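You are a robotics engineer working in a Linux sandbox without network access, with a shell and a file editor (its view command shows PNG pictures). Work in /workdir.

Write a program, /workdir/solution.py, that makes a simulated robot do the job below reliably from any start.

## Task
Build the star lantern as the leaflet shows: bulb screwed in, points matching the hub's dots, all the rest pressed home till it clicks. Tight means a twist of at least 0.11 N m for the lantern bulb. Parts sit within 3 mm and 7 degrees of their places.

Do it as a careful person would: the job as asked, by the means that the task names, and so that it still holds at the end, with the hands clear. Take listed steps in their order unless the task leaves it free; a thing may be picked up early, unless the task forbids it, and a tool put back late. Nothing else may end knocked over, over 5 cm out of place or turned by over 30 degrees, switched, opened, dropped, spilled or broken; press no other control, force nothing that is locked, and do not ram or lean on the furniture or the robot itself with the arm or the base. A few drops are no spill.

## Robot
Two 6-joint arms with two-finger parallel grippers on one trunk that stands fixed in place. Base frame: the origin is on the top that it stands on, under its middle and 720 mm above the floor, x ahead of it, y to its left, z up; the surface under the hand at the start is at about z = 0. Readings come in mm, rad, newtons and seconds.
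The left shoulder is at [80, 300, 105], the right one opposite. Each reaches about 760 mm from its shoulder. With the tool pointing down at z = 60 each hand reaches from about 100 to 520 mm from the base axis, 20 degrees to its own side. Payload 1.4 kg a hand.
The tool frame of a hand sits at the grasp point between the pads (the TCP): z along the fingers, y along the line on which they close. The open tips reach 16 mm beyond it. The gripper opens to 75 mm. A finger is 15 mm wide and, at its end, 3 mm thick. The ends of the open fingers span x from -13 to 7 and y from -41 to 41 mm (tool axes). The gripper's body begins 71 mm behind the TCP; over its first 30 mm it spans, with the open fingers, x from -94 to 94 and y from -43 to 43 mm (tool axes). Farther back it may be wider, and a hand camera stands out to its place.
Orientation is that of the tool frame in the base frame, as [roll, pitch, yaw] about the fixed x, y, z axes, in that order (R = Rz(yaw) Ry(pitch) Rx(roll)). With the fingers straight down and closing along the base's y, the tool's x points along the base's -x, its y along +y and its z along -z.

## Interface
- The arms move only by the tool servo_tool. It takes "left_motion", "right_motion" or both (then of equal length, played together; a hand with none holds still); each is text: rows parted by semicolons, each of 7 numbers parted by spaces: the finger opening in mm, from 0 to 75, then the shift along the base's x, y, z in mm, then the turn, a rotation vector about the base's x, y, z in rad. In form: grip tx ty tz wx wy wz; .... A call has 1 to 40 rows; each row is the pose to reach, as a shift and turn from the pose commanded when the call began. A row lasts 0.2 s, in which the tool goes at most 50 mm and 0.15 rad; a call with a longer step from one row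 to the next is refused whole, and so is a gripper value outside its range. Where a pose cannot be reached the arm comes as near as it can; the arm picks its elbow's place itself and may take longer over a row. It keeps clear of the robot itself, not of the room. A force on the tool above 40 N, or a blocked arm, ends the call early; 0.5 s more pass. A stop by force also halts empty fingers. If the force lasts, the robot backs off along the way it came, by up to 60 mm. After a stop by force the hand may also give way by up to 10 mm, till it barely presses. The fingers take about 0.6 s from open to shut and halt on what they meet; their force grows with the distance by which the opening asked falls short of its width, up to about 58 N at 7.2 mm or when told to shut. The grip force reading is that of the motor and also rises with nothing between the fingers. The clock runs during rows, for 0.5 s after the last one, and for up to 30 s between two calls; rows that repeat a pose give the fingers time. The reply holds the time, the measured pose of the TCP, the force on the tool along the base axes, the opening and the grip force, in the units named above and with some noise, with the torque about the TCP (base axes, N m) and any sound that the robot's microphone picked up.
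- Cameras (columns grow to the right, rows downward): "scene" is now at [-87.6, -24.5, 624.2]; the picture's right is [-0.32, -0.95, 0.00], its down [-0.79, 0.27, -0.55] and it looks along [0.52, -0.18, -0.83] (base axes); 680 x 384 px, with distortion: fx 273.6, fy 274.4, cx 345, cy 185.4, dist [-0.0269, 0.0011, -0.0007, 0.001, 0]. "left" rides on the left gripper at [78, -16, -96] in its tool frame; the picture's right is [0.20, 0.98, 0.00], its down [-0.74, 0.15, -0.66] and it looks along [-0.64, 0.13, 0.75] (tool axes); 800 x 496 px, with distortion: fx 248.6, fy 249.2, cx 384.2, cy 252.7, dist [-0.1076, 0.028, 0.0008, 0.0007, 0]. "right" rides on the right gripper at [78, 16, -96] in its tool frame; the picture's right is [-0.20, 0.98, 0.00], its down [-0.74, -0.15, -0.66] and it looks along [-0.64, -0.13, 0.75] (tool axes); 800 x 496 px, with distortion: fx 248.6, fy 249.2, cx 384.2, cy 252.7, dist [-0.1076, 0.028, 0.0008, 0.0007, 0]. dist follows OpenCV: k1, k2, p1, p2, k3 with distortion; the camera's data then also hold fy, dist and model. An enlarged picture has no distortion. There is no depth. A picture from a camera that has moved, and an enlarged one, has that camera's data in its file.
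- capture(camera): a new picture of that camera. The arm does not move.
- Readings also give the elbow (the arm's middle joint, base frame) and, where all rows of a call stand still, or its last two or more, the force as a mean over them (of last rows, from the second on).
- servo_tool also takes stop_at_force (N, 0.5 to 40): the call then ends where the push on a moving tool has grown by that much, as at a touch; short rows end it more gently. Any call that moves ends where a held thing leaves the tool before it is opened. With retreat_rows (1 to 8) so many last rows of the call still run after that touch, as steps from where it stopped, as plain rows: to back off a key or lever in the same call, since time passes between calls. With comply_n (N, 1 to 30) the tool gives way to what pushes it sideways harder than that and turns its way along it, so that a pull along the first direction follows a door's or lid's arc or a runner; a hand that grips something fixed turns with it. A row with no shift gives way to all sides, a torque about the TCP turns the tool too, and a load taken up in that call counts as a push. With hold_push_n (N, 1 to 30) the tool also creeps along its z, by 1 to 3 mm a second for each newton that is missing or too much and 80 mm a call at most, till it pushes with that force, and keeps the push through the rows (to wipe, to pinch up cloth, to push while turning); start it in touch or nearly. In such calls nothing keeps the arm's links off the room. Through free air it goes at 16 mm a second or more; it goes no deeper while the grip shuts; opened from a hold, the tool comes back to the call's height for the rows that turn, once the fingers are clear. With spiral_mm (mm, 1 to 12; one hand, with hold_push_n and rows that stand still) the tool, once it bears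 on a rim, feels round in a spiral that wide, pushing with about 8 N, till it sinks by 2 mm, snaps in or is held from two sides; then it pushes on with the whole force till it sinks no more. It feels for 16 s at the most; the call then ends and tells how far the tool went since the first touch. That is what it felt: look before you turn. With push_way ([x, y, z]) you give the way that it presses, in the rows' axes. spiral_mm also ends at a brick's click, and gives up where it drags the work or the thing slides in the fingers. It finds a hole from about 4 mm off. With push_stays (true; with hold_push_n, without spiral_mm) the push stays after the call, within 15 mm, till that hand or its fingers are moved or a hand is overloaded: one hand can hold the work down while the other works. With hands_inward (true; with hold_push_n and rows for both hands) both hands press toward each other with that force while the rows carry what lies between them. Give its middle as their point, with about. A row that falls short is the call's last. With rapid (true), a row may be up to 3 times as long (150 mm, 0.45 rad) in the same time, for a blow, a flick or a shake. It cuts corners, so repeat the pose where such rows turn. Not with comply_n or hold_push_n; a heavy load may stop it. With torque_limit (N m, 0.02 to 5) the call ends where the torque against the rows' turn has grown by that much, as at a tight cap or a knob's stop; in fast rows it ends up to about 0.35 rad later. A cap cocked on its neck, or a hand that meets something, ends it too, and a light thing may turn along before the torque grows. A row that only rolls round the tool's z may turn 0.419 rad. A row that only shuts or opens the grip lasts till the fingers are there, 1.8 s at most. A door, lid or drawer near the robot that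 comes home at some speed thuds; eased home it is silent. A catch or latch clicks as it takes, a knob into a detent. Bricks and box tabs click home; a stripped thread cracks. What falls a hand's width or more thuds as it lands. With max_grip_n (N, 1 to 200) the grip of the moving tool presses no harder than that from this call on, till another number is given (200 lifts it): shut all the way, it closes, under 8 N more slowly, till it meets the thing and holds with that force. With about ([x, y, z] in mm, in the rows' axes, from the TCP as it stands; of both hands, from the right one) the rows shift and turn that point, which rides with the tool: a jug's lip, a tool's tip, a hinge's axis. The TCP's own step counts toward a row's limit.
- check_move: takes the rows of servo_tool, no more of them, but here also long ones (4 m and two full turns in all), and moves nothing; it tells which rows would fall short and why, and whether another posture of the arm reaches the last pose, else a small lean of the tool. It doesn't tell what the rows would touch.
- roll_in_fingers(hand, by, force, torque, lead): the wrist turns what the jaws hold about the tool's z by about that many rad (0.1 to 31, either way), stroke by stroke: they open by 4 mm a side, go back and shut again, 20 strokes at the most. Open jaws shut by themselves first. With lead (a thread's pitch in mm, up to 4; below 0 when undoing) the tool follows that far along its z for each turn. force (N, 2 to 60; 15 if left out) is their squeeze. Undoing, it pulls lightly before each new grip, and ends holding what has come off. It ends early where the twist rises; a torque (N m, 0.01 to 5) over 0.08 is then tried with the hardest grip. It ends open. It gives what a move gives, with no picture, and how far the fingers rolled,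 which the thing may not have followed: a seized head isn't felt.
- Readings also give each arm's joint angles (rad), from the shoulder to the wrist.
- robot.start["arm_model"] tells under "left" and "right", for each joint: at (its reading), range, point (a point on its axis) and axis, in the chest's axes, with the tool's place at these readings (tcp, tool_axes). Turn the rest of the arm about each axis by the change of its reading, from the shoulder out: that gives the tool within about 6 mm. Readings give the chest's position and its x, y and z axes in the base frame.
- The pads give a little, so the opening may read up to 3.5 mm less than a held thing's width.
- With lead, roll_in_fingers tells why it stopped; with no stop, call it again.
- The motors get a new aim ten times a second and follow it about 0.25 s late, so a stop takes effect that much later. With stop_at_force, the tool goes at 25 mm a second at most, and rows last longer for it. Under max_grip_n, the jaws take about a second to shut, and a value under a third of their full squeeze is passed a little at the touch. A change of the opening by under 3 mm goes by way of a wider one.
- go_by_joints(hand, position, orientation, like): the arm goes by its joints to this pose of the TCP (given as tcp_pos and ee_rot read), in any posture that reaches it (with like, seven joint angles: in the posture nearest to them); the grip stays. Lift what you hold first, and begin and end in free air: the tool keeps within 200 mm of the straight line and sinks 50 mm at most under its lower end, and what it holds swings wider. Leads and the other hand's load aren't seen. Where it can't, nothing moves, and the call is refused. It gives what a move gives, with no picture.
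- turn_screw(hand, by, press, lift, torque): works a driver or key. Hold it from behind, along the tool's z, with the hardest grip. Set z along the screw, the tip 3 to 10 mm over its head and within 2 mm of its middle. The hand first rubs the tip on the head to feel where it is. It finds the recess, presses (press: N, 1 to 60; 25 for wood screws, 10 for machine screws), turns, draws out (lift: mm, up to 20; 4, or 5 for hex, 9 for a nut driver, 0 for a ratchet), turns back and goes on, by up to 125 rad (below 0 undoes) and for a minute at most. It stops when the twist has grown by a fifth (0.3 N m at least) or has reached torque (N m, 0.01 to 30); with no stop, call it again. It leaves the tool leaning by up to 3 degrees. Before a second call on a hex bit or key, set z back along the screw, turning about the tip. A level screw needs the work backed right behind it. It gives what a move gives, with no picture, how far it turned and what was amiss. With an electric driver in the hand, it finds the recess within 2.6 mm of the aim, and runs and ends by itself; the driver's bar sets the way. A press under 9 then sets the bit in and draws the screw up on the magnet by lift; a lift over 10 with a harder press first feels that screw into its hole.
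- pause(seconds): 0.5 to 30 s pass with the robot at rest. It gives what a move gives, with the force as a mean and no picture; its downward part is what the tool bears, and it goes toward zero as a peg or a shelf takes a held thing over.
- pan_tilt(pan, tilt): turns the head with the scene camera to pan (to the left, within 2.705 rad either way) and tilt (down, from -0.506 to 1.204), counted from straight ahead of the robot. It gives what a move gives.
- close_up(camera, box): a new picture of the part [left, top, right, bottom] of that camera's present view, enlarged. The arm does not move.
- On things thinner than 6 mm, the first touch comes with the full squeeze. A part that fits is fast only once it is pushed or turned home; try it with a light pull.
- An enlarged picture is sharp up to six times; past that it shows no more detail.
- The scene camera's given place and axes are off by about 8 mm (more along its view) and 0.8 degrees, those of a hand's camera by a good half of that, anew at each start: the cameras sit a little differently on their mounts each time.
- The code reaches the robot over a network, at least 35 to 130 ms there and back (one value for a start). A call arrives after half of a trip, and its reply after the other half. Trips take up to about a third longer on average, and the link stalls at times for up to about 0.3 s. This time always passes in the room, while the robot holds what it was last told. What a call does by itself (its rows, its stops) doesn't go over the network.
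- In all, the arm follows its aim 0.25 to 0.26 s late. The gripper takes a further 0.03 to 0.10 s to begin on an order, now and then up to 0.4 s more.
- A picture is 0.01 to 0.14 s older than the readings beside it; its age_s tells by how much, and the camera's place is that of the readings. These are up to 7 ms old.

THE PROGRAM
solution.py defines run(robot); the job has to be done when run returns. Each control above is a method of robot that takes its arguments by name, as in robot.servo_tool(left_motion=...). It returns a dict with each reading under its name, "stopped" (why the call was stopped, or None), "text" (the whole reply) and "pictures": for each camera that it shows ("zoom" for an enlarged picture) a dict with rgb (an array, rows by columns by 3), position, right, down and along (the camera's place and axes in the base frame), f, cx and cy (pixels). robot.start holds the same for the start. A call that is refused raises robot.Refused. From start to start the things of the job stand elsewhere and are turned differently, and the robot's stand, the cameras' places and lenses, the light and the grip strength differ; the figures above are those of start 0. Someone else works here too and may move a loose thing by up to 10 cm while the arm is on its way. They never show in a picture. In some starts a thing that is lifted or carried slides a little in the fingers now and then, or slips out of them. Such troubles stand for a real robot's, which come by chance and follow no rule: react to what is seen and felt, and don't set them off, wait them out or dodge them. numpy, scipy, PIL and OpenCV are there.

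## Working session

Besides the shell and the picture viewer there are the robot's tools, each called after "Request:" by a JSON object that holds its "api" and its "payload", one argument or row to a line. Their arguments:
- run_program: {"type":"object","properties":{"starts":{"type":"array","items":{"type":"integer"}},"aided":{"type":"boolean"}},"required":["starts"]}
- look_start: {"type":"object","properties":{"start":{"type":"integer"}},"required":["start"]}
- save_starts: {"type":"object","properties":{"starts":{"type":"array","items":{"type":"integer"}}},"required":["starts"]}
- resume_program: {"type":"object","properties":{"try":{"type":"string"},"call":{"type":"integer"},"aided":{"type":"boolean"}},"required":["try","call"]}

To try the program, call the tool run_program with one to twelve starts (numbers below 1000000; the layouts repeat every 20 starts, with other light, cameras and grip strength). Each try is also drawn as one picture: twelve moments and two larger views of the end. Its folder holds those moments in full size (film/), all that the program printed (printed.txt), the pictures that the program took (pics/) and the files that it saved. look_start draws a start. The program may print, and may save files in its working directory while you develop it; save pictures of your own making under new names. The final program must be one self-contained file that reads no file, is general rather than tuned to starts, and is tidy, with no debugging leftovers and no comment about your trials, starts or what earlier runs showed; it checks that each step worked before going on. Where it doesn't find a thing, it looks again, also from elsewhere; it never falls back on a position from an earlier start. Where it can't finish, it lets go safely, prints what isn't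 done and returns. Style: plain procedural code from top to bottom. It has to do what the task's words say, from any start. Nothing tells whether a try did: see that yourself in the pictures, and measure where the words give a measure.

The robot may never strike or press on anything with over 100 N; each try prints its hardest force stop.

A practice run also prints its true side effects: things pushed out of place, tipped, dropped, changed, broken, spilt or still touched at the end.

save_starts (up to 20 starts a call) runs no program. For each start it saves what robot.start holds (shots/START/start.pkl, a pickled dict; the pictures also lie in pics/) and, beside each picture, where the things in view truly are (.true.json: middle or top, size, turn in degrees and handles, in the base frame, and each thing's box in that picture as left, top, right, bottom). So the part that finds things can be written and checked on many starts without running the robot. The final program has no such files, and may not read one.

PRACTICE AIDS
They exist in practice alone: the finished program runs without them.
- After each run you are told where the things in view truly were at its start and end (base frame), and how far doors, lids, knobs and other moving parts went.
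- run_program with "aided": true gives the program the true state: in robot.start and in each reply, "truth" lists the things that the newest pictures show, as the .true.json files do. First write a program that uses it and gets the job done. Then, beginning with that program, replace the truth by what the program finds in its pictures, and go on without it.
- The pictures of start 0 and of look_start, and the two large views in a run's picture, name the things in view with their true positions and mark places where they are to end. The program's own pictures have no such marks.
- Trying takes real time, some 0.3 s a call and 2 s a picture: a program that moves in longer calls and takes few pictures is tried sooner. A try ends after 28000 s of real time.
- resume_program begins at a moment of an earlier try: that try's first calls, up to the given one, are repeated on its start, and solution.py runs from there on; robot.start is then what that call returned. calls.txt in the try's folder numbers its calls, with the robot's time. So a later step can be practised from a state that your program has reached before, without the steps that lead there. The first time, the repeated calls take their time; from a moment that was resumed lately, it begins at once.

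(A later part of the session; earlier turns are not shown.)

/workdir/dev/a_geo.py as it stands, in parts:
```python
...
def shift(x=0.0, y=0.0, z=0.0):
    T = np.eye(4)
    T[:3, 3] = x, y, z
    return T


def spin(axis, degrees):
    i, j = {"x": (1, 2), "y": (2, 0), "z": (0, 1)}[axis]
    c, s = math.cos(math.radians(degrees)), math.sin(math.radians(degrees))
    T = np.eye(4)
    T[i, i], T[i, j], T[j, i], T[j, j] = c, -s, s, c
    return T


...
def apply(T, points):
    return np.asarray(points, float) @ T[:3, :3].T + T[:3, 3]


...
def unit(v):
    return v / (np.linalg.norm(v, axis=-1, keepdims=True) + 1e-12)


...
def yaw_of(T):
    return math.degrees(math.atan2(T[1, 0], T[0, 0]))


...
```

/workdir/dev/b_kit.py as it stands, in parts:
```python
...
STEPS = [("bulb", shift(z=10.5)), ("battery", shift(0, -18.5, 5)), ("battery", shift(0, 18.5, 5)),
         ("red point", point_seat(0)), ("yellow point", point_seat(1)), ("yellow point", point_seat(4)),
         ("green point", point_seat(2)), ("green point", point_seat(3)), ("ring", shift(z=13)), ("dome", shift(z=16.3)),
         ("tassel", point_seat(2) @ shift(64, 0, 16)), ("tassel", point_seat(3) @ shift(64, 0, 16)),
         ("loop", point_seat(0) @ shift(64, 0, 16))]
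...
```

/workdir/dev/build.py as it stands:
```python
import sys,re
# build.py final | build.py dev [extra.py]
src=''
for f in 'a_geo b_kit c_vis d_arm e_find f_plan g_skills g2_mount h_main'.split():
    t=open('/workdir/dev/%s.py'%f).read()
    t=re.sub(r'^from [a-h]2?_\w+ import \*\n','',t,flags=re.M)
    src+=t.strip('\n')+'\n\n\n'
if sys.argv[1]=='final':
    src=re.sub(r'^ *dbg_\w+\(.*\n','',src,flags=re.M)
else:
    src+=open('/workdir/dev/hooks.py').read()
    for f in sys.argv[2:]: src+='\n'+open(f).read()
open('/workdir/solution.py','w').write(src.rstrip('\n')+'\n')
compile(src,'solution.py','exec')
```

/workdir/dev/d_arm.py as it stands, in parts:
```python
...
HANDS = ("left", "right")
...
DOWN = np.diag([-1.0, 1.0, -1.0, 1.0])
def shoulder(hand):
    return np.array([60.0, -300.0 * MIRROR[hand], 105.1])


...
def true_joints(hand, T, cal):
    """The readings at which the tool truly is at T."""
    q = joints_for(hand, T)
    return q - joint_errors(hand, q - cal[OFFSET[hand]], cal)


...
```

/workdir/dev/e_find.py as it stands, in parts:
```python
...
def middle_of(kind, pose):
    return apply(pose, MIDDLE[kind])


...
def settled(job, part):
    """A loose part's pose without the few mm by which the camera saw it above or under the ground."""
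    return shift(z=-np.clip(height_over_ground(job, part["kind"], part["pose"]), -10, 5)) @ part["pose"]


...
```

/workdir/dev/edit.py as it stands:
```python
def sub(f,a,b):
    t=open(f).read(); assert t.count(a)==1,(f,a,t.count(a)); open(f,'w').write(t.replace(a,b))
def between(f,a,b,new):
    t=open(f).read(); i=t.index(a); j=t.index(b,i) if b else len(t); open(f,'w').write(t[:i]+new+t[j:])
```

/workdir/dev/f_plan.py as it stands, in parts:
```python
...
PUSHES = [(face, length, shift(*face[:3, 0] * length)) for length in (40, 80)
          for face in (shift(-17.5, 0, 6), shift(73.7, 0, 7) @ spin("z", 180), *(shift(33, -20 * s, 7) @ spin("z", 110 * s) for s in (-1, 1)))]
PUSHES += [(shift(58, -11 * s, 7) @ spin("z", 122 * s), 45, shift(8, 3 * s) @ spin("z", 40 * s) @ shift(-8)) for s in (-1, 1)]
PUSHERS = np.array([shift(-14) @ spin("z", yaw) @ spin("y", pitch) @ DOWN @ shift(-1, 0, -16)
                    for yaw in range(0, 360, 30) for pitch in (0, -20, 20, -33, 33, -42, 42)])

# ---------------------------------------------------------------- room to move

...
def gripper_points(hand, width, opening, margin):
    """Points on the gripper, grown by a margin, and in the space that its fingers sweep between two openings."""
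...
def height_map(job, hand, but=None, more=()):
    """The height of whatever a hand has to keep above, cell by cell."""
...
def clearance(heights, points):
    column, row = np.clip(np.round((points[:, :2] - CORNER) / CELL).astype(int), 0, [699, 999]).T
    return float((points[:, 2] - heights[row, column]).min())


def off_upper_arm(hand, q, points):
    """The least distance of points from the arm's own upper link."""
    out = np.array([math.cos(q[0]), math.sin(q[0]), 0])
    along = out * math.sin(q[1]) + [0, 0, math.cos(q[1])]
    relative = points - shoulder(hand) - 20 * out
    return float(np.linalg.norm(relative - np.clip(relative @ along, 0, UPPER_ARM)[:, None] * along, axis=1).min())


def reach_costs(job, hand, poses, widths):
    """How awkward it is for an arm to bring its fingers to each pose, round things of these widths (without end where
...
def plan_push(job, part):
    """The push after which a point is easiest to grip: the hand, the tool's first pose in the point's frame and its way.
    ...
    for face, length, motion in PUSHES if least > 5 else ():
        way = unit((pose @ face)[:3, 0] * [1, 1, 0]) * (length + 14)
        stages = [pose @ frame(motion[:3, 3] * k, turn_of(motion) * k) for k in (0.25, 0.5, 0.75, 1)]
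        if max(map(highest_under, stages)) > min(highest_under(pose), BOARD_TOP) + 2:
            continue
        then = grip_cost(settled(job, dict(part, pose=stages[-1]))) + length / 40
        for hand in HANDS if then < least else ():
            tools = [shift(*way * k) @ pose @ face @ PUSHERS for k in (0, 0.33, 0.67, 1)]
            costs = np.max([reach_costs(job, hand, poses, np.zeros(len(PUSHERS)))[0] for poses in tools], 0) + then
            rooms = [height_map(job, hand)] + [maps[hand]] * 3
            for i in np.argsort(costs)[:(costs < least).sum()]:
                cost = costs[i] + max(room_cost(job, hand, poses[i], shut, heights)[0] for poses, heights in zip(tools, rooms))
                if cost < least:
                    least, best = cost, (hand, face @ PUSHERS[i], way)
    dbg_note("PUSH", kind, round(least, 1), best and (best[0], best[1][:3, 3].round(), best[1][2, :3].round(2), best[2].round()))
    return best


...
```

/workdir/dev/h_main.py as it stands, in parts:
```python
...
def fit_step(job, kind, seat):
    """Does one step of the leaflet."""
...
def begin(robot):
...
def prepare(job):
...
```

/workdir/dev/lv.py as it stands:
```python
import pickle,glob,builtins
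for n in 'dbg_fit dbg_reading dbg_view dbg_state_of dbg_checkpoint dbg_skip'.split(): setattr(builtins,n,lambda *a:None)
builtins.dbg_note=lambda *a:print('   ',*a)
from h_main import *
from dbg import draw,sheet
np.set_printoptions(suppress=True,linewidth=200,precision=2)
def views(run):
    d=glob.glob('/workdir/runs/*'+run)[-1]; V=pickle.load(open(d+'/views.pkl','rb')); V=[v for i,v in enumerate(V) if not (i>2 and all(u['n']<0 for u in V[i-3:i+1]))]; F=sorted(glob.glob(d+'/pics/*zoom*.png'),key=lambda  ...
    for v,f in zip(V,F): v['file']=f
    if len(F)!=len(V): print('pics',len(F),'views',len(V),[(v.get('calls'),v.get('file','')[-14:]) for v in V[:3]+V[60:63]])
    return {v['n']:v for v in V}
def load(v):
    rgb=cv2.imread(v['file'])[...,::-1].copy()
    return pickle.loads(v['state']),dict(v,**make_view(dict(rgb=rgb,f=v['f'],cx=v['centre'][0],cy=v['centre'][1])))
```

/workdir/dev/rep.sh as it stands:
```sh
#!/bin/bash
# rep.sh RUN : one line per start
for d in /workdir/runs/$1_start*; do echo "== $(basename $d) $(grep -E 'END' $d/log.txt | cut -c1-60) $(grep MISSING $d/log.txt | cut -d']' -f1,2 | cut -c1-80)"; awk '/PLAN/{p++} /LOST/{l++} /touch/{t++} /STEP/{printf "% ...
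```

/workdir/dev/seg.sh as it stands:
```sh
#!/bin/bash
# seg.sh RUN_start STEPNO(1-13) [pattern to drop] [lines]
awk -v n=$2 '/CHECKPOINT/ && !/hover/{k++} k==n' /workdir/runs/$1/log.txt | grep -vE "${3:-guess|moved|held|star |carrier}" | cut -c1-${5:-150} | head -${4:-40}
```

```bash
cd /workdir/dev; ./r <<'EOF'
from lv import *
V=views('023_start14'); job,view=load(V[139]); job['failures']=[]
part=[p for p in job['parts'] if p['kind']=='green point' and p['state']=='loose'][0]
kind,pose=part['kind'],settled(job,part)
maps = {hand: height_map(job, hand, part) for hand in HANDS}
face,length,motion=PUSHES[1]
way = unit((pose @ face)[:3, 0] * [1, 1, 0]) * (length + 14)
base=shift(*(pose@face)[:3,3])@spin('z',yaw_of(pose@face))
for yaw in range(0,360,30):
  for pitch in (0,-20,20,-33,33,-42,42,55):
   for lean in (0,-15,15,-30,30):
    P=shift(-14) @ spin("z", yaw) @ spin("y", pitch)@spin('x',lean) @ DOWN @ shift(-1, 0, -16)
    tools = np.array([shift(*way * k) @ base @ P for k in (0, 0.33, 0.67, 1)])
    C=reach_costs(job,'left',tools,np.zeros(4))[0]
    if C.max()<9:
        rooms = [height_map(job, 'left')] + [maps['left']] * 3
        r=[(round(clearance(h,apply(T,gripper_points('left',0,0,1)))), round(off_upper_arm('left',true_joints('left',T,job['cal']),apply(T,gripper_points('left',0,0,1))))) for T,h in zip(tools,rooms)]
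        if min(a for a,b in r)>-30: print(yaw,pitch,lean,C,r)
EOF
```

```text
210 20 -30 [3.31 3.87 4.98 5.91] [(-4, 47), (0, 54), (8, 65), (8, 77)]
210 33 -15 [3.32 3.86 5.73 7.91] [(-8, 33), (-10, 35), (-9, 39), (-3, 47)]
210 33 -30 [4.97 4.92 4.95 5.3 ] [(-29, 48), (-25, 50), (-18, 56), (-7, 65)]
210 42 -15 [5.01 4.81 5.47 6.89] [(-27, 38), (-29, 35), (-27, 37), (-22, 43)]
240 20 -15 [2.28 3.55 4.71 5.2 ] [(-14, 19), (-14, 8), (-8, 14), (-8, 24)]
240 20 -30 [2.97 3.72 4.21 4.23] [(-3, 16), (8, 22), (8, 32), (8, 45)]
240 33 0 [2.69 2.8  3.67 4.65] [(-1, 35), (0, 26), (0, 23), (-5, 12)]
240 33 -15 [3.14 3.18 3.35 3.54] [(-2, 33), (3, 26), (5, 22), (5, 27)]
240 33 15 [3.11 3.92 6.19 8.95] [(3, 32), (6, 25), (3, 18), (-17, 10)]
240 33 -30 [4.41 4.56 4.69 4.8 ] [(-7, 29), (-7, 29), (-7, 35), (-7, 43)]
240 42 0 [4.53 4.38 4.25 4.46] [(-22, 44), (-20, 36), (-17, 32), (-14, 23)]
240 42 -15 [4.9  4.87 4.83 4.79] [(-22, 42), (-17, 37), (-16, 31), (-10, 30)]
240 42 15 [4.87 4.61 5.3  6.77] [(-18, 42), (-15, 36), (-17, 27), (-17, 21)]
240 42 -30 [5.95 6.03 6.11 6.19] [(-24, 39), (-24, 35), (-24, 37), (-24, 42)]
270 20 0 [3.13 4.6  5.55 5.62] [(10, 32), (-15, 16), (-15, 6), (-15, 11)]
270 20 -15 [5.72 6.61 6.54 5.55] [(-21, 6), (-21, 11), (-21, 4), (-14, 10)]
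270 20 15 [2.14 3.67 5.35 6.46] [(9, 53), (9, 37), (-15, 23), (-22, 9)]
270 20 30 [3.31 4.24 6.09 7.89] [(8, 70), (2, 55), (0, 39), (-22, 23)]
270 33 0 [2.51 2.66 2.88 2.89] [(-1, 37), (5, 27), (7, 24), (7, 25)]
270 33 -15 [2.92 3.31 3.45 3.32] [(5, 21), (5, 23), (5, 22), (5, 26)]
270 33 15 [3.33 3.22 3.31 3.46] [(-10, 54), (-13, 41), (-6, 30), (5, 23)]
270 33 -30 [5.11 5.31 5.07 4.67] [(-7, 19), (-7, 18), (-7, 20), (-7, 22)]
270 33 30 [4.94 4.69 4.65 5.05] [(-18, 69), (-23, 56), (-24, 43), (-22, 30)]
270 42 0 [4.3  4.32 4.33 4.33] [(-21, 42), (-15, 36), (2, 34), (2, 35)]
270 42 -15 [4.28 4.44 4.6  4.73] [(-9, 32), (-9, 32), (-9, 33), (-9, 35)]
270 42 -30 [5.17 5.44 5.58 5.81] [(-24, 27), (-24, 28), (-24, 32), (-24, 31)]
300 20 15 [3.7  4.77 5.21 4.82] [(9, 76), (9, 72), (9, 57), (9, 43)]
300 20 30 [3.61 3.86 4.22 4.26] [(8, 93), (8, 89), (8, 75), (8, 61)]
300 33 0 [5.18 5.3  4.75 3.81] [(7, 61), (7, 48), (7, 35), (7, 26)]
300 33 15 [3.23 3.49 3.55 3.38] [(5, 80), (5, 67), (5, 55), (5, 45)]
300 33 30 [5.03 4.93 4.83 4.72] [(-7, 95), (-7, 83), (-7, 70), (-7, 59)]
300 42 0 [4.47 4.65 4.48 4.25] [(2, 57), (2, 46), (2, 37), (2, 33)]
300 42 15 [4.66 4.72 4.77 4.82] [(-9, 75), (-9, 64), (-9, 53), (-9, 46)]
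300 42 30 [6.36 6.28 6.2  6.13] [(-24, 89), (-24, 78), (-24, 68), (-24, 58)]
300 55 0 [6.36 6.58 6.81 7.03] [(-27, 53), (-27, 46), (-27, 43), (-27, 43)]
330 20 30 [5.84 6.29 6.01 5.14] [(8, 85), (8, 81), (8, 80), (8, 83)]
330 33 30 [5.45 5.58 5.34 4.98] [(-7, 90), (-7, 89), (-7, 91), (-7, 85)]
330 42 30 [5.98 6.08 6.05 6.14] [(-24, 95), (-24, 96), (-24, 87), (-24, 79)]
```

```bash
cd /workdir/dev; ./r <<'EOF'
from edit import *
between('f_plan.py','PUSHERS = ','# ---------------------------------------------------------------- room to move','''PUSHERS = np.array([shift(-14) @ spin("z", yaw) @ spin("y", pitch) @ spin("x", lean) @ DOWN @ shift(-1, 0, -16)
                    for yaw in range(0, 360, 30) for pitch in (0, -20, 20, -33, 33, -42, 42) for lean in (0, -15, 15, -30, 30)])

''')
sub('f_plan.py','''for poses in tools], 0) + then
''','''for poses in tools], 0)
            costs += then + 4 * (1 - np.abs(PUSHERS[:, 0, 1]))
''')
EOF
./r <<'EOF'
from lv import *
import time
V=views('023_start14'); job,view=load(V[139]); job['failures']=[]
part=[p for p in job['parts'] if p['kind']=='green point' and p['state']=='loose'][0]
t=time.time(); r=plan_push(job,part); print(time.time()-t)
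EOF
cat > e10.py <<'EOF'
def dev_run(robot):
    job = begin(robot)
    prepare(job)
    far = max((p for p in job["parts"] if "point" in p["kind"]), key=lambda p: abs(math.dist(middle_of(p["kind"], p["pose"])[:2], shoulder("left")[:2]) - 350) if p["pose"][1, 3] > 0 else 0)
    for kind, seat in STEPS:
        if kind == far["kind"]:
            fit_step(job, kind, seat)
EOF
python3 build.py dev e10.py
```

```text
    PUSH green point 11.0 ('left', array([90., 11., 18.]), array([ 0.54,  0.42, -0.73]), array([ 1., 54.,  0.]))
0.35386133193969727
```

Request:
{"api": "run_program", "payload": {
  "starts": [14,34,54,6,26,46],
  "aided": true
}}

```text
start 14: the program ran to its end; ended at 199 s after 168 calls; force stops 0; side effects: none; picture: runs/025_start14/film.png
truly, at the start (base frame, mm): red star point middle [490.0, 445.0, 22.0], turned -153.0 degrees; yellow star point middle [406.0, 313.0, 22.0], turned -179.0 degrees; yellow star point middle [373.0, 550.0, 18.0], turned 179.0 degrees; green star point middle [260.0, 297.0, 22.0], turned -37.0 degrees; green star point middle [162.0, 303.0, 19.0], turned 177.0 degrees; lantern bulb middle [272.0, -184.0, 26.0], turned 11.0 degrees; short battery middle [334.0, -149.0, 24.0], turned -148.0 degrees; short battery middle [236.0, -302.0, 15.0], turned 115.0 degrees; locking ring middle [355.0, -65.0, 19.0], turned -90.0 degrees; lantern dome middle [436.0, -228.0, 39.0], turned 26.0 degrees; tassel middle [118.0, 121.0, 9.0], turned -23.0 degrees; tassel middle [109.0, -28.0, 9.0], turned -60.0 degrees; hanging loop middle [226.0, -180.0, 30.0], turned -90.0 degrees; lantern hub middle [327.0, 150.0, 19.0], turned -90.0 degrees; black project board middle [335.0, 150.0, 15.0], turned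 -90.0 degrees; small yellow t-shirt middle [606.0, 229.0, 32.0], its own corners (two of the hem, then the upper outer ends) [[527.0, 225.0, 1.0], [599.0, 233.0, 1.0], [655.0, 131.0, 1.0], [551.0, 306.0, 1.0]], the middle of its top edge [690.0, 206.0, 5.0], 21% lying open
truly, at the end (base frame, mm): red star point middle [490.0, 445.0, 22.0], turned -153.0 degrees; yellow star point middle [406.0, 313.0, 22.0], turned -179.0 degrees; yellow star point middle [373.0, 550.0, 18.0], turned 179.0 degrees; green star point middle [269.0, 196.0, 22.0], turned 55.0 degrees; green star point middle [268.0, 105.0, 22.0], turned 125.0 degrees; short battery middle [334.0, -149.0, 24.0], turned -148.0 degrees; short battery middle [236.0, -302.0, 15.0], turned 115.0 degrees; locking ring middle [355.0, -65.0, 19.0], turned -90.0 degrees; lantern dome middle [436.0, -228.0, 39.0], turned 26.0 degrees; tassel middle [118.0, 121.0, 9.0], turned -23.0 degrees; lantern hub middle [327.0, 151.0, 19.0], turned -90.0 degrees; black project board middle [335.0, 150.0, 15.0], turned -90.0 degrees; small yellow t-shirt middle [606.0, 229.0, 32.0], its own corners (two of the hem, then the upper outer ends) [[527.0, 225.0, 1.0], [599.0, 233.0, 1.0], [655.0, 131.0, 1.0], [551.0, 306.0, 1.0]], the middle of its top edge [690.0, 206.0, 5.0], 21% lying open; star lantern leaflet middle [603.0, -160.0, 133.0], turned -90.0 degrees

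start 34: the program ran to its end; ended at 178 s after 149 calls; force stops 0; side effects: none; picture: runs/025_start34/film.png
truly, at the start (base frame, mm): red star point middle [490.0, 445.0, 22.0], turned -153.0 degrees; yellow star point middle [406.0, 313.0, 22.0], turned -179.0 degrees; yellow star point middle [373.0, 550.0, 18.0], turned 179.0 degrees; green star point middle [260.0, 297.0, 22.0], turned -37.0 degrees; green star point middle [162.0, 303.0, 19.0], turned 177.0 degrees; lantern bulb middle [272.0, -184.0, 26.0], turned 11.0 degrees; short battery middle [334.0, -149.0, 24.0], turned -148.0 degrees; short battery middle [236.0, -302.0, 15.0], turned 115.0 degrees; locking ring middle [355.0, -65.0, 19.0], turned -90.0 degrees; lantern dome middle [436.0, -228.0, 39.0], turned 26.0 degrees; tassel middle [118.0, 121.0, 9.0], turned -23.0 degrees; tassel middle [109.0, -28.0, 9.0], turned -60.0 degrees; hanging loop middle [226.0, -180.0, 30.0], turned -90.0 degrees; lantern hub middle [327.0, 150.0, 19.0], turned -90.0 degrees; black project board middle [335.0, 150.0, 15.0], turned -90.0 degrees; small yellow t-shirt middle [606.0, 229.0, 32.0], its own corners (two of the hem, then the upper outer ends) [[527.0, 225.0, 1.0], [599.0, 233.0, 1.0], [655.0, 131.0, 1.0], [551.0, 306.0, 1.0]], the middle of its top edge [690.0, 206.0, 5.0], 21% lying open
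truly, at the end (base frame, mm): red star point middle [490.0, 445.0, 22.0], turned -153.0 degrees; yellow star point middle [406.0, 313.0, 22.0], turned -179.0 degrees; yellow star point middle [373.0, 550.0, 18.0], turned 179.0 degrees; green star point middle [269.0, 197.0, 22.0], turned 55.0 degrees; green star point middle [269.0, 105.0, 22.0], turned 125.0 degrees; short battery middle [334.0, -149.0, 24.0], turned -148.0 degrees; short battery middle [236.0, -302.0, 15.0], turned 115.0 degrees; locking ring middle [355.0, -65.0, 19.0], turned -90.0 degrees; lantern dome middle [436.0, -228.0, 39.0], turned 26.0 degrees; tassel middle [118.0, 121.0, 9.0], turned -23.0 degrees; lantern hub middle [327.0, 151.0, 19.0], turned -90.0 degrees; black project board middle [335.0, 150.0, 15.0], turned -90.0 degrees; small yellow t-shirt middle [606.0, 229.0, 32.0], its own corners (two of the hem, then the upper outer ends) [[527.0, 225.0, 1.0], [599.0, 233.0, 1.0], [655.0, 131.0, 1.0], [551.0, 306.0, 1.0]], the middle of its top edge [690.0, 206.0, 5.0], 21% lying open; star lantern leaflet middle [603.0, -160.0, 133.0], turned -90.0 degrees

start 54: the program ran to its end; ended at 178 s after 144 calls; force stops 0; side effects: none; picture: runs/025_start54/film.png
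truly, at the start (base frame, mm): red star point middle [490.0, 445.0, 22.0], turned -153.0 degrees; yellow star point middle [406.0, 313.0, 22.0], turned -179.0 degrees; yellow star point middle [373.0, 550.0, 18.0], turned 179.0 degrees; green star point middle [260.0, 297.0, 22.0], turned -37.0 degrees; green star point middle [162.0, 303.0, 19.0], turned 177.0 degrees; lantern bulb middle [272.0, -184.0, 26.0], turned 11.0 degrees; short battery middle [334.0, -149.0, 24.0], turned -148.0 degrees; short battery middle [236.0, -302.0, 15.0], turned 115.0 degrees; locking ring middle [355.0, -65.0, 19.0], turned -90.0 degrees; lantern dome middle [436.0, -228.0, 39.0], turned 26.0 degrees; tassel middle [118.0, 121.0, 9.0], turned -23.0 degrees; tassel middle [109.0, -28.0, 9.0], turned -60.0 degrees; hanging loop middle [226.0, -180.0, 30.0], turned -90.0 degrees; lantern hub middle [327.0, 150.0, 19.0], turned -90.0 degrees; black project board middle [335.0, 150.0, 15.0], turned -90.0 degrees; small yellow t-shirt middle [606.0, 229.0, 32.0], its own corners (two of the hem, then the upper outer ends) [[527.0, 225.0, 1.0], [599.0, 233.0, 1.0], [655.0, 131.0, 1.0], [551.0, 306.0, 1.0]], the middle of its top edge [690.0, 206.0, 5.0], 21% lying open
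truly, at the end (base frame, mm): red star point middle [490.0, 445.0, 22.0], turned -152.0 degrees; yellow star point middle [406.0, 312.0, 22.0], turned -179.0 degrees; yellow star point middle [373.0, 550.0, 18.0], turned 179.0 degrees; green star point middle [269.0, 197.0, 22.0], turned 54.0 degrees; green star point middle [268.0, 106.0, 22.0], turned 124.0 degrees; short battery middle [334.0, -149.0, 24.0], turned -148.0 degrees; short battery middle [236.0, -302.0, 15.0], turned 115.0 degrees; locking ring middle [355.0, -65.0, 19.0], turned -90.0 degrees; lantern dome middle [436.0, -228.0, 39.0], turned 26.0 degrees; tassel middle [118.0, 121.0, 9.0], turned -23.0 degrees; lantern hub middle [327.0, 150.0, 19.0], turned -91.0 degrees; black project board middle [335.0, 150.0, 15.0], turned -90.0 degrees; small yellow t-shirt middle [606.0, 229.0, 32.0], its own corners (two of the hem, then the upper outer ends) [[527.0, 225.0, 1.0], [599.0, 233.0, 1.0], [655.0, 131.0, 1.0], [551.0, 306.0, 1.0]], the middle of its top edge [690.0, 206.0, 5.0], 21% lying open; star lantern leaflet middle [603.0, -160.0, 133.0], turned -90.0 degrees

start 6: the program ran to its end; ended at 242 s after 224 calls; force stops 0; side effects: none; picture: runs/025_start6/film.png
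truly, at the start (base frame, mm): red star point middle [498.0, 20.0, 22.0], turned 150.0 degrees; yellow star point middle [234.0, -89.0, 22.0], turned -132.0 degrees; yellow star point middle [639.0, 120.0, 13.0], turned 61.0 degrees; green star point middle [424.0, 206.0, 18.0], turned 153.0 degrees; green star point middle [382.0, -69.0, 22.0], turned 130.0 degrees; lantern bulb middle [520.0, -61.0, 26.0], turned -4.0 degrees; short battery middle [288.0, -272.0, 24.0], turned -161.0 degrees; short battery middle [318.0, -517.0, 24.0], turned 31.0 degrees; locking ring middle [435.0, -497.0, 19.0], turned 21.0 degrees; lantern dome middle [205.0, -376.0, 36.0], turned 33.0 degrees; tassel middle [500.0, -211.0, 18.0], turned 21.0 degrees; tassel middle [207.0, -283.0, 10.0], turned 105.0 degrees; hanging loop middle [276.0, -530.0, 30.0], turned -90.0 degrees; lantern hub middle [377.0, -200.0, 19.0], turned -90.0 degrees; black project board middle [385.0, -200.0, 15.0], turned -90.0 degrees; small yellow t-shirt middle [656.0, -121.0, 32.0], its own corners (two of the hem, then the upper outer ends) [[577.0, -125.0, 1.0], [649.0, -117.0, 1.0], [705.0, -219.0, 1.0], [601.0, -44.0, 1.0]], the middle of its top edge [740.0, -144.0, 5.0], 21% lying open
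truly, at the end (base frame, mm): red star point middle [498.0, 20.0, 22.0], turned 149.0 degrees; yellow star point middle [408.0, -125.0, 22.0], turned -18.0 degrees; yellow star point middle [407.0, -275.0, 22.0], turned -162.0 degrees; green star point middle [424.0, 206.0, 18.0], turned 153.0 degrees; green star point middle [287.0, 22.0, 22.0], turned 61.0 degrees; lantern bulb middle [520.0, -61.0, 26.0], turned -4.0 degrees; short battery middle [288.0, -272.0, 24.0], turned -161.0 degrees; locking ring middle [435.0, -497.0, 19.0], turned 21.0 degrees; lantern dome middle [205.0, -376.0, 36.0], turned 33.0 degrees; tassel middle [500.0, -211.0, 18.0], turned 21.0 degrees; tassel middle [207.0, -283.0, 10.0], turned 105.0 degrees; lantern hub middle [378.0, -200.0, 19.0], turned -90.0 degrees; black project board middle [385.0, -200.0, 15.0], turned -90.0 degrees; small yellow t-shirt middle [656.0, -121.0, 32.0], its own corners (two of the hem, then the upper outer ends) [[577.0, -125.0, 1.0], [649.0, -117.0, 1.0], [705.0, -219.0, 1.0], [601.0, -44.0, 1.0]], the middle of its top edge [740.0, -144.0, 5.0], 21% lying open; star lantern leaflet middle [653.0, -510.0, 133.0], turned -90.0 degrees

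start 26: the program ran to its end; ended at 253 s after 215 calls; force stops 0; side effects: none; picture: runs/025_start26/film.png
truly, at the start (base frame, mm): red star point middle [498.0, 20.0, 22.0], turned 150.0 degrees; yellow star point middle [234.0, -89.0, 22.0], turned -132.0 degrees; yellow star point middle [639.0, 120.0, 13.0], turned 61.0 degrees; green star point middle [424.0, 206.0, 18.0], turned 153.0 degrees; green star point middle [382.0, -69.0, 22.0], turned 130.0 degrees; lantern bulb middle [520.0, -61.0, 26.0], turned -4.0 degrees; short battery middle [288.0, -272.0, 24.0], turned -161.0 degrees; short battery middle [318.0, -517.0, 24.0], turned 31.0 degrees; locking ring middle [435.0, -497.0, 19.0], turned 21.0 degrees; lantern dome middle [205.0, -376.0, 36.0], turned 33.0 degrees; tassel middle [500.0, -211.0, 18.0], turned 21.0 degrees; tassel middle [207.0, -283.0, 10.0], turned 105.0 degrees; hanging loop middle [276.0, -530.0, 30.0], turned -90.0 degrees; lantern hub middle [377.0, -200.0, 19.0], turned -90.0 degrees; black project board middle [385.0, -200.0, 15.0], turned -90.0 degrees; small yellow t-shirt middle [656.0, -121.0, 32.0], its own corners (two of the hem, then the upper outer ends) [[577.0, -125.0, 1.0], [649.0, -117.0, 1.0], [705.0, -219.0, 1.0], [601.0, -44.0, 1.0]], the middle of its top edge [740.0, -144.0, 5.0], 21% lying open
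truly, at the end (base frame, mm): red star point middle [498.0, 20.0, 22.0], turned 149.0 degrees; yellow star point middle [408.0, -125.0, 22.0], turned -18.0 degrees; yellow star point middle [405.0, -276.0, 22.0], turned -164.0 degrees; green star point middle [424.0, 206.0, 18.0], turned 153.0 degrees; green star point middle [308.0, 16.0, 22.0], turned 60.0 degrees; lantern bulb middle [520.0, -61.0, 26.0], turned -4.0 degrees; short battery middle [288.0, -272.0, 24.0], turned -161.0 degrees; locking ring middle [435.0, -497.0, 19.0], turned 21.0 degrees; lantern dome middle [205.0, -376.0, 36.0], turned 33.0 degrees; tassel middle [500.0, -211.0, 18.0], turned 21.0 degrees; tassel middle [207.0, -283.0, 10.0], turned 105.0 degrees; lantern hub middle [377.0, -200.0, 19.0], turned -90.0 degrees; black project board middle [385.0, -200.0, 15.0], turned -90.0 degrees; small yellow t-shirt middle [656.0, -121.0, 32.0], its own corners (two of the hem, then the upper outer ends) [[577.0, -125.0, 1.0], [649.0, -117.0, 1.0], [705.0, -219.0, 1.0], [601.0, -44.0, 1.0]], the middle of its top edge [740.0, -144.0, 5.0], 21% lying open; star lantern leaflet middle [653.0, -510.0, 133.0], turned -90.0 degrees

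start 46: the program ran to its end; ended at 275 s after 223 calls; force stops 0; side effects: none; picture: runs/025_start46/film.png
truly, at the start (base frame, mm): red star point middle [498.0, 20.0, 22.0], turned 150.0 degrees; yellow star point middle [234.0, -89.0, 22.0], turned -132.0 degrees; yellow star point middle [639.0, 120.0, 13.0], turned 61.0 degrees; green star point middle [424.0, 206.0, 18.0], turned 153.0 degrees; green star point middle [382.0, -69.0, 22.0], turned 130.0 degrees; lantern bulb middle [520.0, -61.0, 26.0], turned -4.0 degrees; short battery middle [288.0, -272.0, 24.0], turned -161.0 degrees; short battery middle [318.0, -517.0, 24.0], turned 31.0 degrees; locking ring middle [435.0, -497.0, 19.0], turned 21.0 degrees; lantern dome middle [205.0, -376.0, 36.0], turned 33.0 degrees; tassel middle [500.0, -211.0, 18.0], turned 21.0 degrees; tassel middle [207.0, -283.0, 10.0], turned 105.0 degrees; hanging loop middle [276.0, -530.0, 30.0], turned -90.0 degrees; lantern hub middle [377.0, -200.0, 19.0], turned -90.0 degrees; black project board middle [385.0, -200.0, 15.0], turned -90.0 degrees; small yellow t-shirt middle [656.0, -121.0, 32.0], its own corners (two of the hem, then the upper outer ends) [[577.0, -125.0, 1.0], [649.0, -117.0, 1.0], [705.0, -219.0, 1.0], [601.0, -44.0, 1.0]], the middle of its top edge [740.0, -144.0, 5.0], 21% lying open
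truly, at the end (base frame, mm): red star point middle [498.0, 20.0, 22.0], turned 149.0 degrees; yellow star point middle [408.0, -125.0, 22.0], turned -19.0 degrees; yellow star point middle [408.0, -275.0, 22.0], turned -161.0 degrees; green star point middle [424.0, 206.0, 18.0], turned 153.0 degrees; green star point middle [309.0, 21.0, 22.0], turned 60.0 degrees; lantern bulb middle [520.0, -61.0, 26.0], turned -4.0 degrees; short battery middle [288.0, -272.0, 24.0], turned -161.0 degrees; lantern dome middle [205.0, -376.0, 36.0], turned 33.0 degrees; tassel middle [500.0, -211.0, 18.0], turned 21.0 degrees; tassel middle [207.0, -283.0, 10.0], turned 105.0 degrees; hanging loop middle [276.0, -530.0, 30.0], turned -90.0 degrees; lantern hub middle [378.0, -200.0, 19.0], turned -90.0 degrees; black project board middle [385.0, -200.0, 15.0], turned -90.0 degrees; small yellow t-shirt middle [656.0, -121.0, 32.0], its own corners (two of the hem, then the upper outer ends) [[577.0, -125.0, 1.0], [649.0, -117.0, 1.0], [705.0, -219.0, 1.0], [601.0, -44.0, 1.0]], the middle of its top edge [740.0, -144.0, 5.0], 21% lying open; star lantern leaflet middle [653.0, -510.0, 133.0], turned -90.0 degrees
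```

```bash
cd /workdir/dev; ./rep.sh 025; for s in 14 34 54; do ./seg.sh 025_start$s 2 "guess|held|star |carrier|>>" 14 130; done; for s in 6 46; do ./seg.sh 025_start$s 2 "guess|held|star |carrier|>>|moved" 14 130; done; grep RESULT /workdir/runs/025_start26/log.txt
```

```text
== 025_start14 [168 198s p79] END real 441 [93 97s p55] MISSING [
gree:42s/p1/t1 gree:60s/p1/t1 
== 025_start26 [215 253s p102] END real 546 [113 116s p71] MISSING [
yell:60s/p2/t1 yell:77s/p2/t1 
== 025_start34 [149 178s p71] END real 397 [77 77s p46] MISSING [
gree:35s/p1/t1 gree:66s/p2/t1 
== 025_start46 [223 275s p104] END real 565 [124 141s p72] MISSING [
yell:58s/p2/t1 yell:77s/p2/t1 
== 025_start54 [144 178s p70] END real 377 [80 86s p50] MISSING [
gree:40s/p1/t1 gree:53s/p1/t1 
== 025_start6 [224 242s p106] END real 521 [120 114s p74] MISSING [
yell:58s/p2/t1 yell:70s/p2/t1 
[123 139s p64] CHECKPOINT green point real 301
[123 139s p64] PUSH green point 11.1 ('left', array([90., 11., 18.]), array([ 0.54,  0.42, -0.73]), array([ 1., 54.,  0.]))
[128 148s p65] moved, off by [-0.6 -0.   1.2] [-0.  -0.2 -0. ]
[129 149s p65] moved, off by [-1.   0.5  0. ] [0.3 0.3 0.3]
[130 153s p65] moved, off by [ 0.5 -0.8  1.7] [-0.2 -0.4  0.1]
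[131 154s p65] moved, off by [ 0.5  2.2 -0.2] [ 0.4  0.1 -0.2]
[134 157s p66] PUSH green point 3.6 None
[134 157s p66] PLAN green point left (54, 0, 180, 24) -12 20.2 True [292. 127.   9.] [0. 0. 1.]
[136 160s p67] seen from above green point [-1.5  3.2  0.5] [-0.  -1.2  0.1] 11.063694951141098 0
[138 162s p67] moved, off by [-0.8  0.6  0.3] [ 0.   0.  -0.3]
[139 162s p68] approach 22 quality 0.61 off [ 0.1 -0.8  0.2]
[140 164s p68] moved, off by [-0.5  0.1 -1.1] [-0.1  0.4  0.3]
[141 164s p69] approach 0 quality 0.60 off [ 0.9 -0.5 -0.4]
[142 165s p69] gripped green point 54.9 29.3
[103 112s p55] CHECKPOINT green point real 256
[103 112s p55] PUSH green point 7.4 None
[103 112s p55] PLAN green point left (54, 0, 180, 24) -12 25.6 True [292. 128.   9.] [0. 0. 1.]
[105 117s p56] seen from above green point [-15.   -0.3  -0.2] [-0.3  0.4  0.1] inf 0
[105 117s p56] PUSH green point 10.9 ('left', array([90., 11., 18.]), array([ 0.54,  0.42, -0.73]), array([ 1., 54.,  0.]))
[109 125s p57] moved, off by [-1.1  0.1 -0.5] [-0.   0.5  0.1]
[110 127s p57] moved, off by [-0.8  0.1  0.2] [0.  0.4 0.1]
[111 130s p57] moved, off by [ 0.5 -1.7  2.6] [-0.2 -0.5  0.1]
[112 131s p57] moved, off by [-1.5  0.7 -0.3] [ 0.2  0.7 -0.2]
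[115 134s p58] PUSH green point 6.1 None
[115 134s p58] PLAN green point left (54, 0, 180, 24) -12 19.8 True [292. 128.   9.] [0. 0. 1.]
[117 138s p59] seen from above green point [-2.   2.1  0.5] [-0.1 -1.2  0.2] 11.645987686417042 0
[119 140s p59] moved, off by [ 0.4 -0.2 -0. ] [-0.2  0.  -0. ]
[120 140s p60] approach 22 quality 0.65 off [0.  0.1 0.1]
[108 126s p59] CHECKPOINT green point real 273
[108 126s p59] PUSH green point 9.5 ('left', array([92.,  9., 20.]), array([ 0.34,  0.47, -0.81]), array([ 1., 54.,  0.]))
[113 136s p60] moved, off by [-0.9  1.  -0. ] [ 0.5  0.6 -0.1]
[115 138s p60] moved, off by [-0.8  0.9  0.6] [ 0.3  0.2 -0.1]
[116 142s p60] moved, off by [ 1.1 -2.3  0.8] [-0.5 -0.4  0.3]
[117 142s p60] moved, off by [-0.8 -0.4 -0.5] [0.1 0.3 0.1]
[120 145s p61] PUSH green point 6.7 None
[120 145s p61] PLAN green point left (54, 0, 180, 24) -12 21.1 True [291. 129.   9.] [0. 0. 1.]
[122 150s p62] seen from above green point [-2.   0.4  0.2] [-0.4 -0.6  0.1] 13.342615104916725 0
[123 151s p62] moved, off by [-1.   0.9 -0.3] [-0.2  0.6 -0.2]
[124 151s p63] approach 22 quality 0.67 off [ 0.5 -1.1 -0.1]
[125 152s p63] moved, off by [-1.1 -0.4 -0.3] [-0.3  0.4  0.1]
[126 152s p64] approach 0 quality 0.65 off [-0.8 -1.  -0.6]
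[127 154s p64] gripped green point 54.8 28.8
[167 172s p89] CHECKPOINT yellow point real 362
[167 172s p89] PLAN yellow point left (54, 0, 180, -43) 0 17.3 False [424.  35.   9.] [0. 0. 1.]
[170 181s p90] seen from above yellow point [ 1.3 -5.4  1. ] [-1.2 -1.9 -1.2] 3.699597383105818 1.5
[174 184s p91] approach 22 quality 0.42 off [-0.9  0.2 -5. ]
[178 186s p92] approach 0 quality 0.54 off [-3.1 -1.  -0.6]
[182 189s p93] approach 0 quality 0.47 off [-0.2  1.9 -0.2]
[183 190s p93] gripped yellow point 52.9 28.3
[186 194s p94] late [ 0.003  0.007 -0.025  0.029  0.003 -0.002]
[194 202s p96] PLAN yellow point right (54, 0, 180, 0) -6 1.1 True [ 399. -252.    9.] [0. 0. 1.]
[197 210s p97] seen from above yellow point [-3.1  4.5  0.2] [ 0.1 -2.3  0.3] 0.3016556969664683 0
[201 213s p98] approach 24 quality 0.57 off [-0.6  1.4 -4. ]
[203 214s p99] approach 0 quality 0.58 off [-1.4  0.2  1.7]
[205 215s p100] approach 0 quality 0.58 off [-1.5  0.4  0.3]
[206 216s p100] gripped yellow point 54.3 27.5
[166 199s p87] CHECKPOINT yellow point real 398
[166 199s p87] PLAN yellow point left (54, 0, 180, -43) 0 19.8 False [424.  75.   9.] [0. 0. 1.]
[169 208s p88] seen from above yellow point [ 2.1 -4.7 -0.3] [ 0.1 -0.5 -0.4] 4.082319581205153 1.5
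[172 210s p89] approach 22 quality 0.42 off [-1.  -0.8 -0.3]
[176 213s p90] approach 0 quality 0.47 off [ 1.  -0.1 -5.7]
[179 215s p91] approach 0 quality 0.45 off [ 0.1 -0.3  0.3]
[180 217s p91] gripped yellow point 53.1 27.8
[191 230s p94] PLAN yellow point right (54, 0, 180, 0) -12 5.0 True [ 400. -250.    9.] [0. 0. 1.]
[194 238s p95] seen from above yellow point [-3.4  2.6  0.4] [ 2.3 -0.1  0.3] 4.860584710543469 1.5
[198 241s p96] approach 22 quality 0.56 off [ 1.4  1.4 -4.6]
[200 243s p97] approach 0 quality 0.54 off [-2.3  0.4  2.3]
[202 244s p98] approach 0 quality 0.54 off [-1.2  0.6  0.9]
[203 245s p98] gripped yellow point 54.4 28.8
[207 253s p99] late [ 0.004  0.006 -0.013  0.028  0.009  0.005]
[158 176s p86] RESULT yellow point 0.41 0.35 [ 0.1  0.3 -0.7] [0.1 1.2 0.3]
[215 253s p102] RESULT yellow point 0.46 0.41 [-0.2 -1.  -0.6] [ 0.2 -0.6 -1.5]
```

```bash
cd /workdir/dev; ./seg.sh 023_start36 3 "guess|star |carrier|moved" 70 140
```

```text
[177 251s p57] CHECKPOINT battery real 488
[177 251s p57] PLAN battery right (12, 0, 0, -90) 0 21.3 False [303.   7.  15.] [-1.  0.  0.]
[179 254s p58] seen from above battery [-2.3 -5.4 -0.2] [-2.9  0.1 -2. ] 0.18065219207745264 0
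[183 257s p59] approach 14 quality 0.66 off [-1.2  2.1 -3.4]
[185 258s p60] approach 0 quality 0.65 off [ 1.9  1.9 -0.4]
[186 260s p60] gripped battery 10.8 28.1
[188 261s p61] held battery 0.83 [ 1.6 -0.  -1.2] [0.2 0.2 0.4]
[191 270s p62] held battery 0.87 [0. 0. 0.] [-0. -0.  0.]
[197 277s p63] PLAN battery left (12, 0, 0, -50) 0 16.2 True [373. -86.  14.] [0. 0. 1.]
[199 286s p63] late [ 0.002 -0.022  0.031 -0.03  -0.007  0.004]
[201 287s p64] seen from above battery [-1.3 -2.2 -0.1] [-0.4  0.2 -0.1] 6.233632242910163 4
[205 290s p65] approach 12 quality 0.75 off [ 1.6 -1.1 -0.1]
[209 294s p65] PLAN battery left (12, 0, 0, 90) 0 21.1 False [363.  47.  15.] [-1.  0.  0.]
[211 301s p65] late [ 0.004  0.015 -0.027  0.022 -0.01  -0.012]
[213 301s p66] seen from above battery [ 2.3  0.7 -0.4] [ 3.3 -1.9 -0.1] 0.014618938841487523 0
[217 304s p67] approach 14 quality 0.79 off [-1.5  0.8 -4.2]
[219 306s p68] approach 0 quality 0.75 off [-0.9 -0.   0.8]
[220 307s p68] gripped battery 11.0 29.2
[222 308s p69] held battery 0.76 [-0.2 -0.   0. ] [-0.1  0.  -0.2]
[224 310s p70] held battery 0.80 [-0. -0. -0.] [ 0. -0. -0.]
[231 318s p71] PLAN battery left (12, 0, 0, -50) 0 16.1 True [373. -86.  14.] [0. 0. 1.]
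[233 325s p71] late [-0.001 -0.021 -0.029  0.017  0.001 -0.007]
[235 326s p72] seen from above battery [-3.  -1.3 -0.3] [-2.   1.1  0.1] 6.203633622875724 4
[239 328s p73] approach 12 quality 0.82 off [ 3.2 -0.9 -3.8]
[243 331s p74] approach 0 quality 0.82 off [-2.7  0.1  3.3]
[247 333s p75] approach 0 quality 0.81 off [-2.6  0.8  3.2]
[251 336s p76] approach 0 quality 0.80 off [-2.6  0.7  3.1]
[252 337s p76] PLAN battery left (12, 0, 0, 90) 0 21.0 False [383.  67.  15.] [-1.  0.  0.]
[255 344s p77] seen from above battery [ 2.6  1.7 -0.1] [ 0.7 -0.4  0. ] 0.007936096176808937 0
[257 346s p78] approach 14 quality 0.78 off [ 1.4 -0.5  1. ]
[259 347s p79] approach 0 quality 0.76 off [ 0.3 -0.4  0.2]
[260 348s p79] gripped battery 11.0 28.2
[262 350s p80] held battery 0.78 [-1.  -0.  -1.5] [-0.1 -0.1 -1.1]
[264 355s p81] held battery 0.85 [-0. -0.  0.] [0. 0. 0.]
[271 363s p82] PLAN battery left (12, 0, 0, -50) 0 16.2 True [373. -86.  14.] [0. 0. 1.]
[274 371s p83] seen from above battery [ 1.6 -2.3 -0.3] [ 1.2 -2.1 -0.3] 6.267174417560772 4
[276 372s p84] approach 12 quality 0.82 off [-0.9  0.3 -0.7]
[280 374s p85] approach 0 quality 0.86 off [-3.7 -1.7  4.1]
[284 377s p86] approach 0 quality 0.86 off [-3.8 -1.5  4.1]
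[288 379s p87] approach 0 quality 0.86 off [-4.  -0.7  4.1]
[289 381s p87] PLAN battery left (12, 0, 0, 90) 0 21.0 False [283. 107.  15.] [-1.  0.  0.]
[292 388s p88] seen from above battery [-1.5  0.8 -0.1] [-0.4  0.8  0.1] 0.01291027195752396 0
[296 391s p89] approach 14 quality 0.79 off [-0.5 -2.  -6.3]
[299 393s p90] approach 0 quality 0.78 off [ 0.3 -0.6 -0.8]
[300 395s p90] gripped battery 11.0 28.6
[302 396s p91] held battery 0.86 [ 0.4 -0.   1.7] [ 0.1  0.1 -0.6]
[304 401s p92] held battery 0.84 [-0.  0.  0.] [-0.  0.  0.]
[310 409s p93] PLAN battery left (12, 0, 0, -50) 0 16.1 True [373. -86.  14.] [0. 0. 1.]
[313 416s p94] seen from above battery [-3.4 -1.  -0.4] [-2.7  1.6  0.2] 6.235903520294425 4
[315 417s p95] approach 13 quality 0.72 off [-0.1 -0.3  0.7]
[319 421s p95] PLAN battery left (12, 0, 0, 90) 0 21.2 False [303. 127.  15.] [-1.  0.  0.]
[322 428s p96] seen from above battery [ 3.  -0.5 -0.4] [ 3.5 -2.1 -0.6] 0.011603245003083582 0
[325 431s p97] approach 14 quality 0.79 off [-0.9 -0.8  0.4]
[327 432s p98] approach 0 quality 0.76 off [-0.6 -1.1  1. ]
[328 433s p98] gripped battery 11.0 28.4
[330 435s p99] held battery 0.85 [-1.   0.  -2.3] [-0.1 -0.3 -0.6]
[332 440s p100] held battery 0.83 [-0.  0.  0.] [-0.  0.  0.]
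[339 447s p101] PLAN battery left (12, 0, 0, -50) 0 15.8 True [373. -86.  14.] [0. 0. 1.]
[342 455s p102] seen from above battery [ 2.1 -0.7 -0.3] [ 1.4 -2.4 -0.2] 6.176341889493577 4
[344 456s p103] approach 12 quality 0.74 off [-0.5 -0.6 -0.8]
[348 459s p104] approach 0 quality 0.81 off [-3.5  0.8  2. ]
[350 460s p105] approach 0 quality 0.87 off [-0.9  0.8 -0.2]
[351 461s p105] gripped battery 10.8 28.7
[353 462s p106] held battery 0.88 [ 0.5 -0.1 -0.2] [-0.7  0.3  0.8]
[355 467s p107] held battery 0.81 [0. 0. 0.] [-0.  0. -0.]
[355 467s p107] CHECKPOINT hover battery real 984
[357 468s p108] held battery 0.75 [ 0. -0.  0.] [-0.  0.  0.]
[361 472s p109] held battery 0.79 [ 0. -0.  0.] [-0. -0.  0.]
[361 472s p109]   >> battery touch [-2.5  0.6  0.4] [-6.  10.5  0. ] [ 0.87  0.49 -0.01] 12
[363 476s p110] held battery 0.71 [0. 0. 0.] [ 0. -0.  0.]
```

```bash
cd /workdir/dev; ./seg.sh 023_start55 3 "guess|star |carrier|moved" 30 140
```

```text
[219 318s p81] CHECKPOINT battery real 604
[219 318s p81] PLAN battery right (12, 0, 0, 0) 0 4.5 True [371. -83.  14.] [0. 0. 1.]
[221 326s p81] late [ 0.001  0.024 -0.046 -0.112  0.007  0.011]
[222 326s p81] TEXT None right hand out of reach, approached as far as the arm can: row 2 (row 2: joint 4 at its end (1 is at the shoulder);
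[222 327s p81] PLAN battery left (12, 0, 0, -30) 0 5.5 True [371. -83.  14.] [0. 0. 1.]
[223 327s p81] TEXT None right hand out of reach, approached as far as the arm can: row 1 (row 1: joint 4 at its end (1 is at the shoulder);
[223 328s p81] no way right [-1.2        -0.25        1.75        1.35        1.57079633  0.        ] False
[223 328s p81] PLAN battery left (12, 0, 0, -30) 0 5.5 True [371. -83.  14.] [0. 0. 1.]
[224 328s p81] TEXT None right hand out of reach, approached as far as the arm can: row 1 (row 1: joint 4 at its end (1 is at the shoulder);
[224 329s p81] no way right [-1.2        -0.25        1.75        1.35        1.57079633  0.        ] False
[224 329s p81] PLAN battery left (12, 0, 0, -30) 0 5.5 True [371. -83.  14.] [0. 0. 1.]
[226 336s p81] late [-0.186  0.012 -0.029 -0.002 -0.145 -0.184]
[229 342s p82] seen from above battery [1.3 1.4 0.1] [0.5 0.5 0. ] 1.973375585759849 0
[231 345s p82] PLAN battery right (12, 0, 0, 15) 0 8.2 True [371. -83.  14.] [0. 0. 1.]
[232 349s p82] late [-0.005  0.014 -0.029  0.009  0.002  0.01 ]
[235 354s p83] seen from above battery [2.9 1.7 0. ] [-0.6 -0.7 -0. ] 4.540131757086954 0
[239 357s p84] approach 16 quality 0.82 off [ 2.5 -1.8 -3. ]
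[243 360s p85] approach 0 quality 0.84 off [ 0.8  0.  -2.4]
[246 362s p86] approach 0 quality 0.83 off [ 0.5  1.1 -0.1]
[247 364s p86] gripped battery 10.8 28.0
[249 365s p87] held battery 0.88 [ 0.1  0.  -0.4] [ 0.  -0.2  0.2]
[251 372s p87] late [-0.002  0.042 -0.026 -0.031 -0.006  0.003]
[253 373s p88] held battery 0.68 [ 0. -0. -0.] [ 0.  0. -0.]
[253 373s p88] CHECKPOINT hover battery real 729
[255 375s p89] held battery 0.62 [ 0.  0. -0.] [-0.  0. -0.]
[259 379s p90] held battery 0.58 [ 0. -0. -0.] [-0.  0. -0.]
[259 379s p90]   >> battery touch [-1.2  1.5  0.6] [ -0.4 -11.9  -0. ] [-1.    0.01 -0.  ] 12
[261 384s p91] held battery 0.55 [ 0. -0. -0.] [ 0.  0. -0.]
[261 384s p91]   >> battery felt in [-0.2  1.2 -2.5] [-0.6 -0.1 -0. ]
[263 389s p92] held battery 0.53 [ 0. -0. -0.] [ 0. -0.  0.]
```

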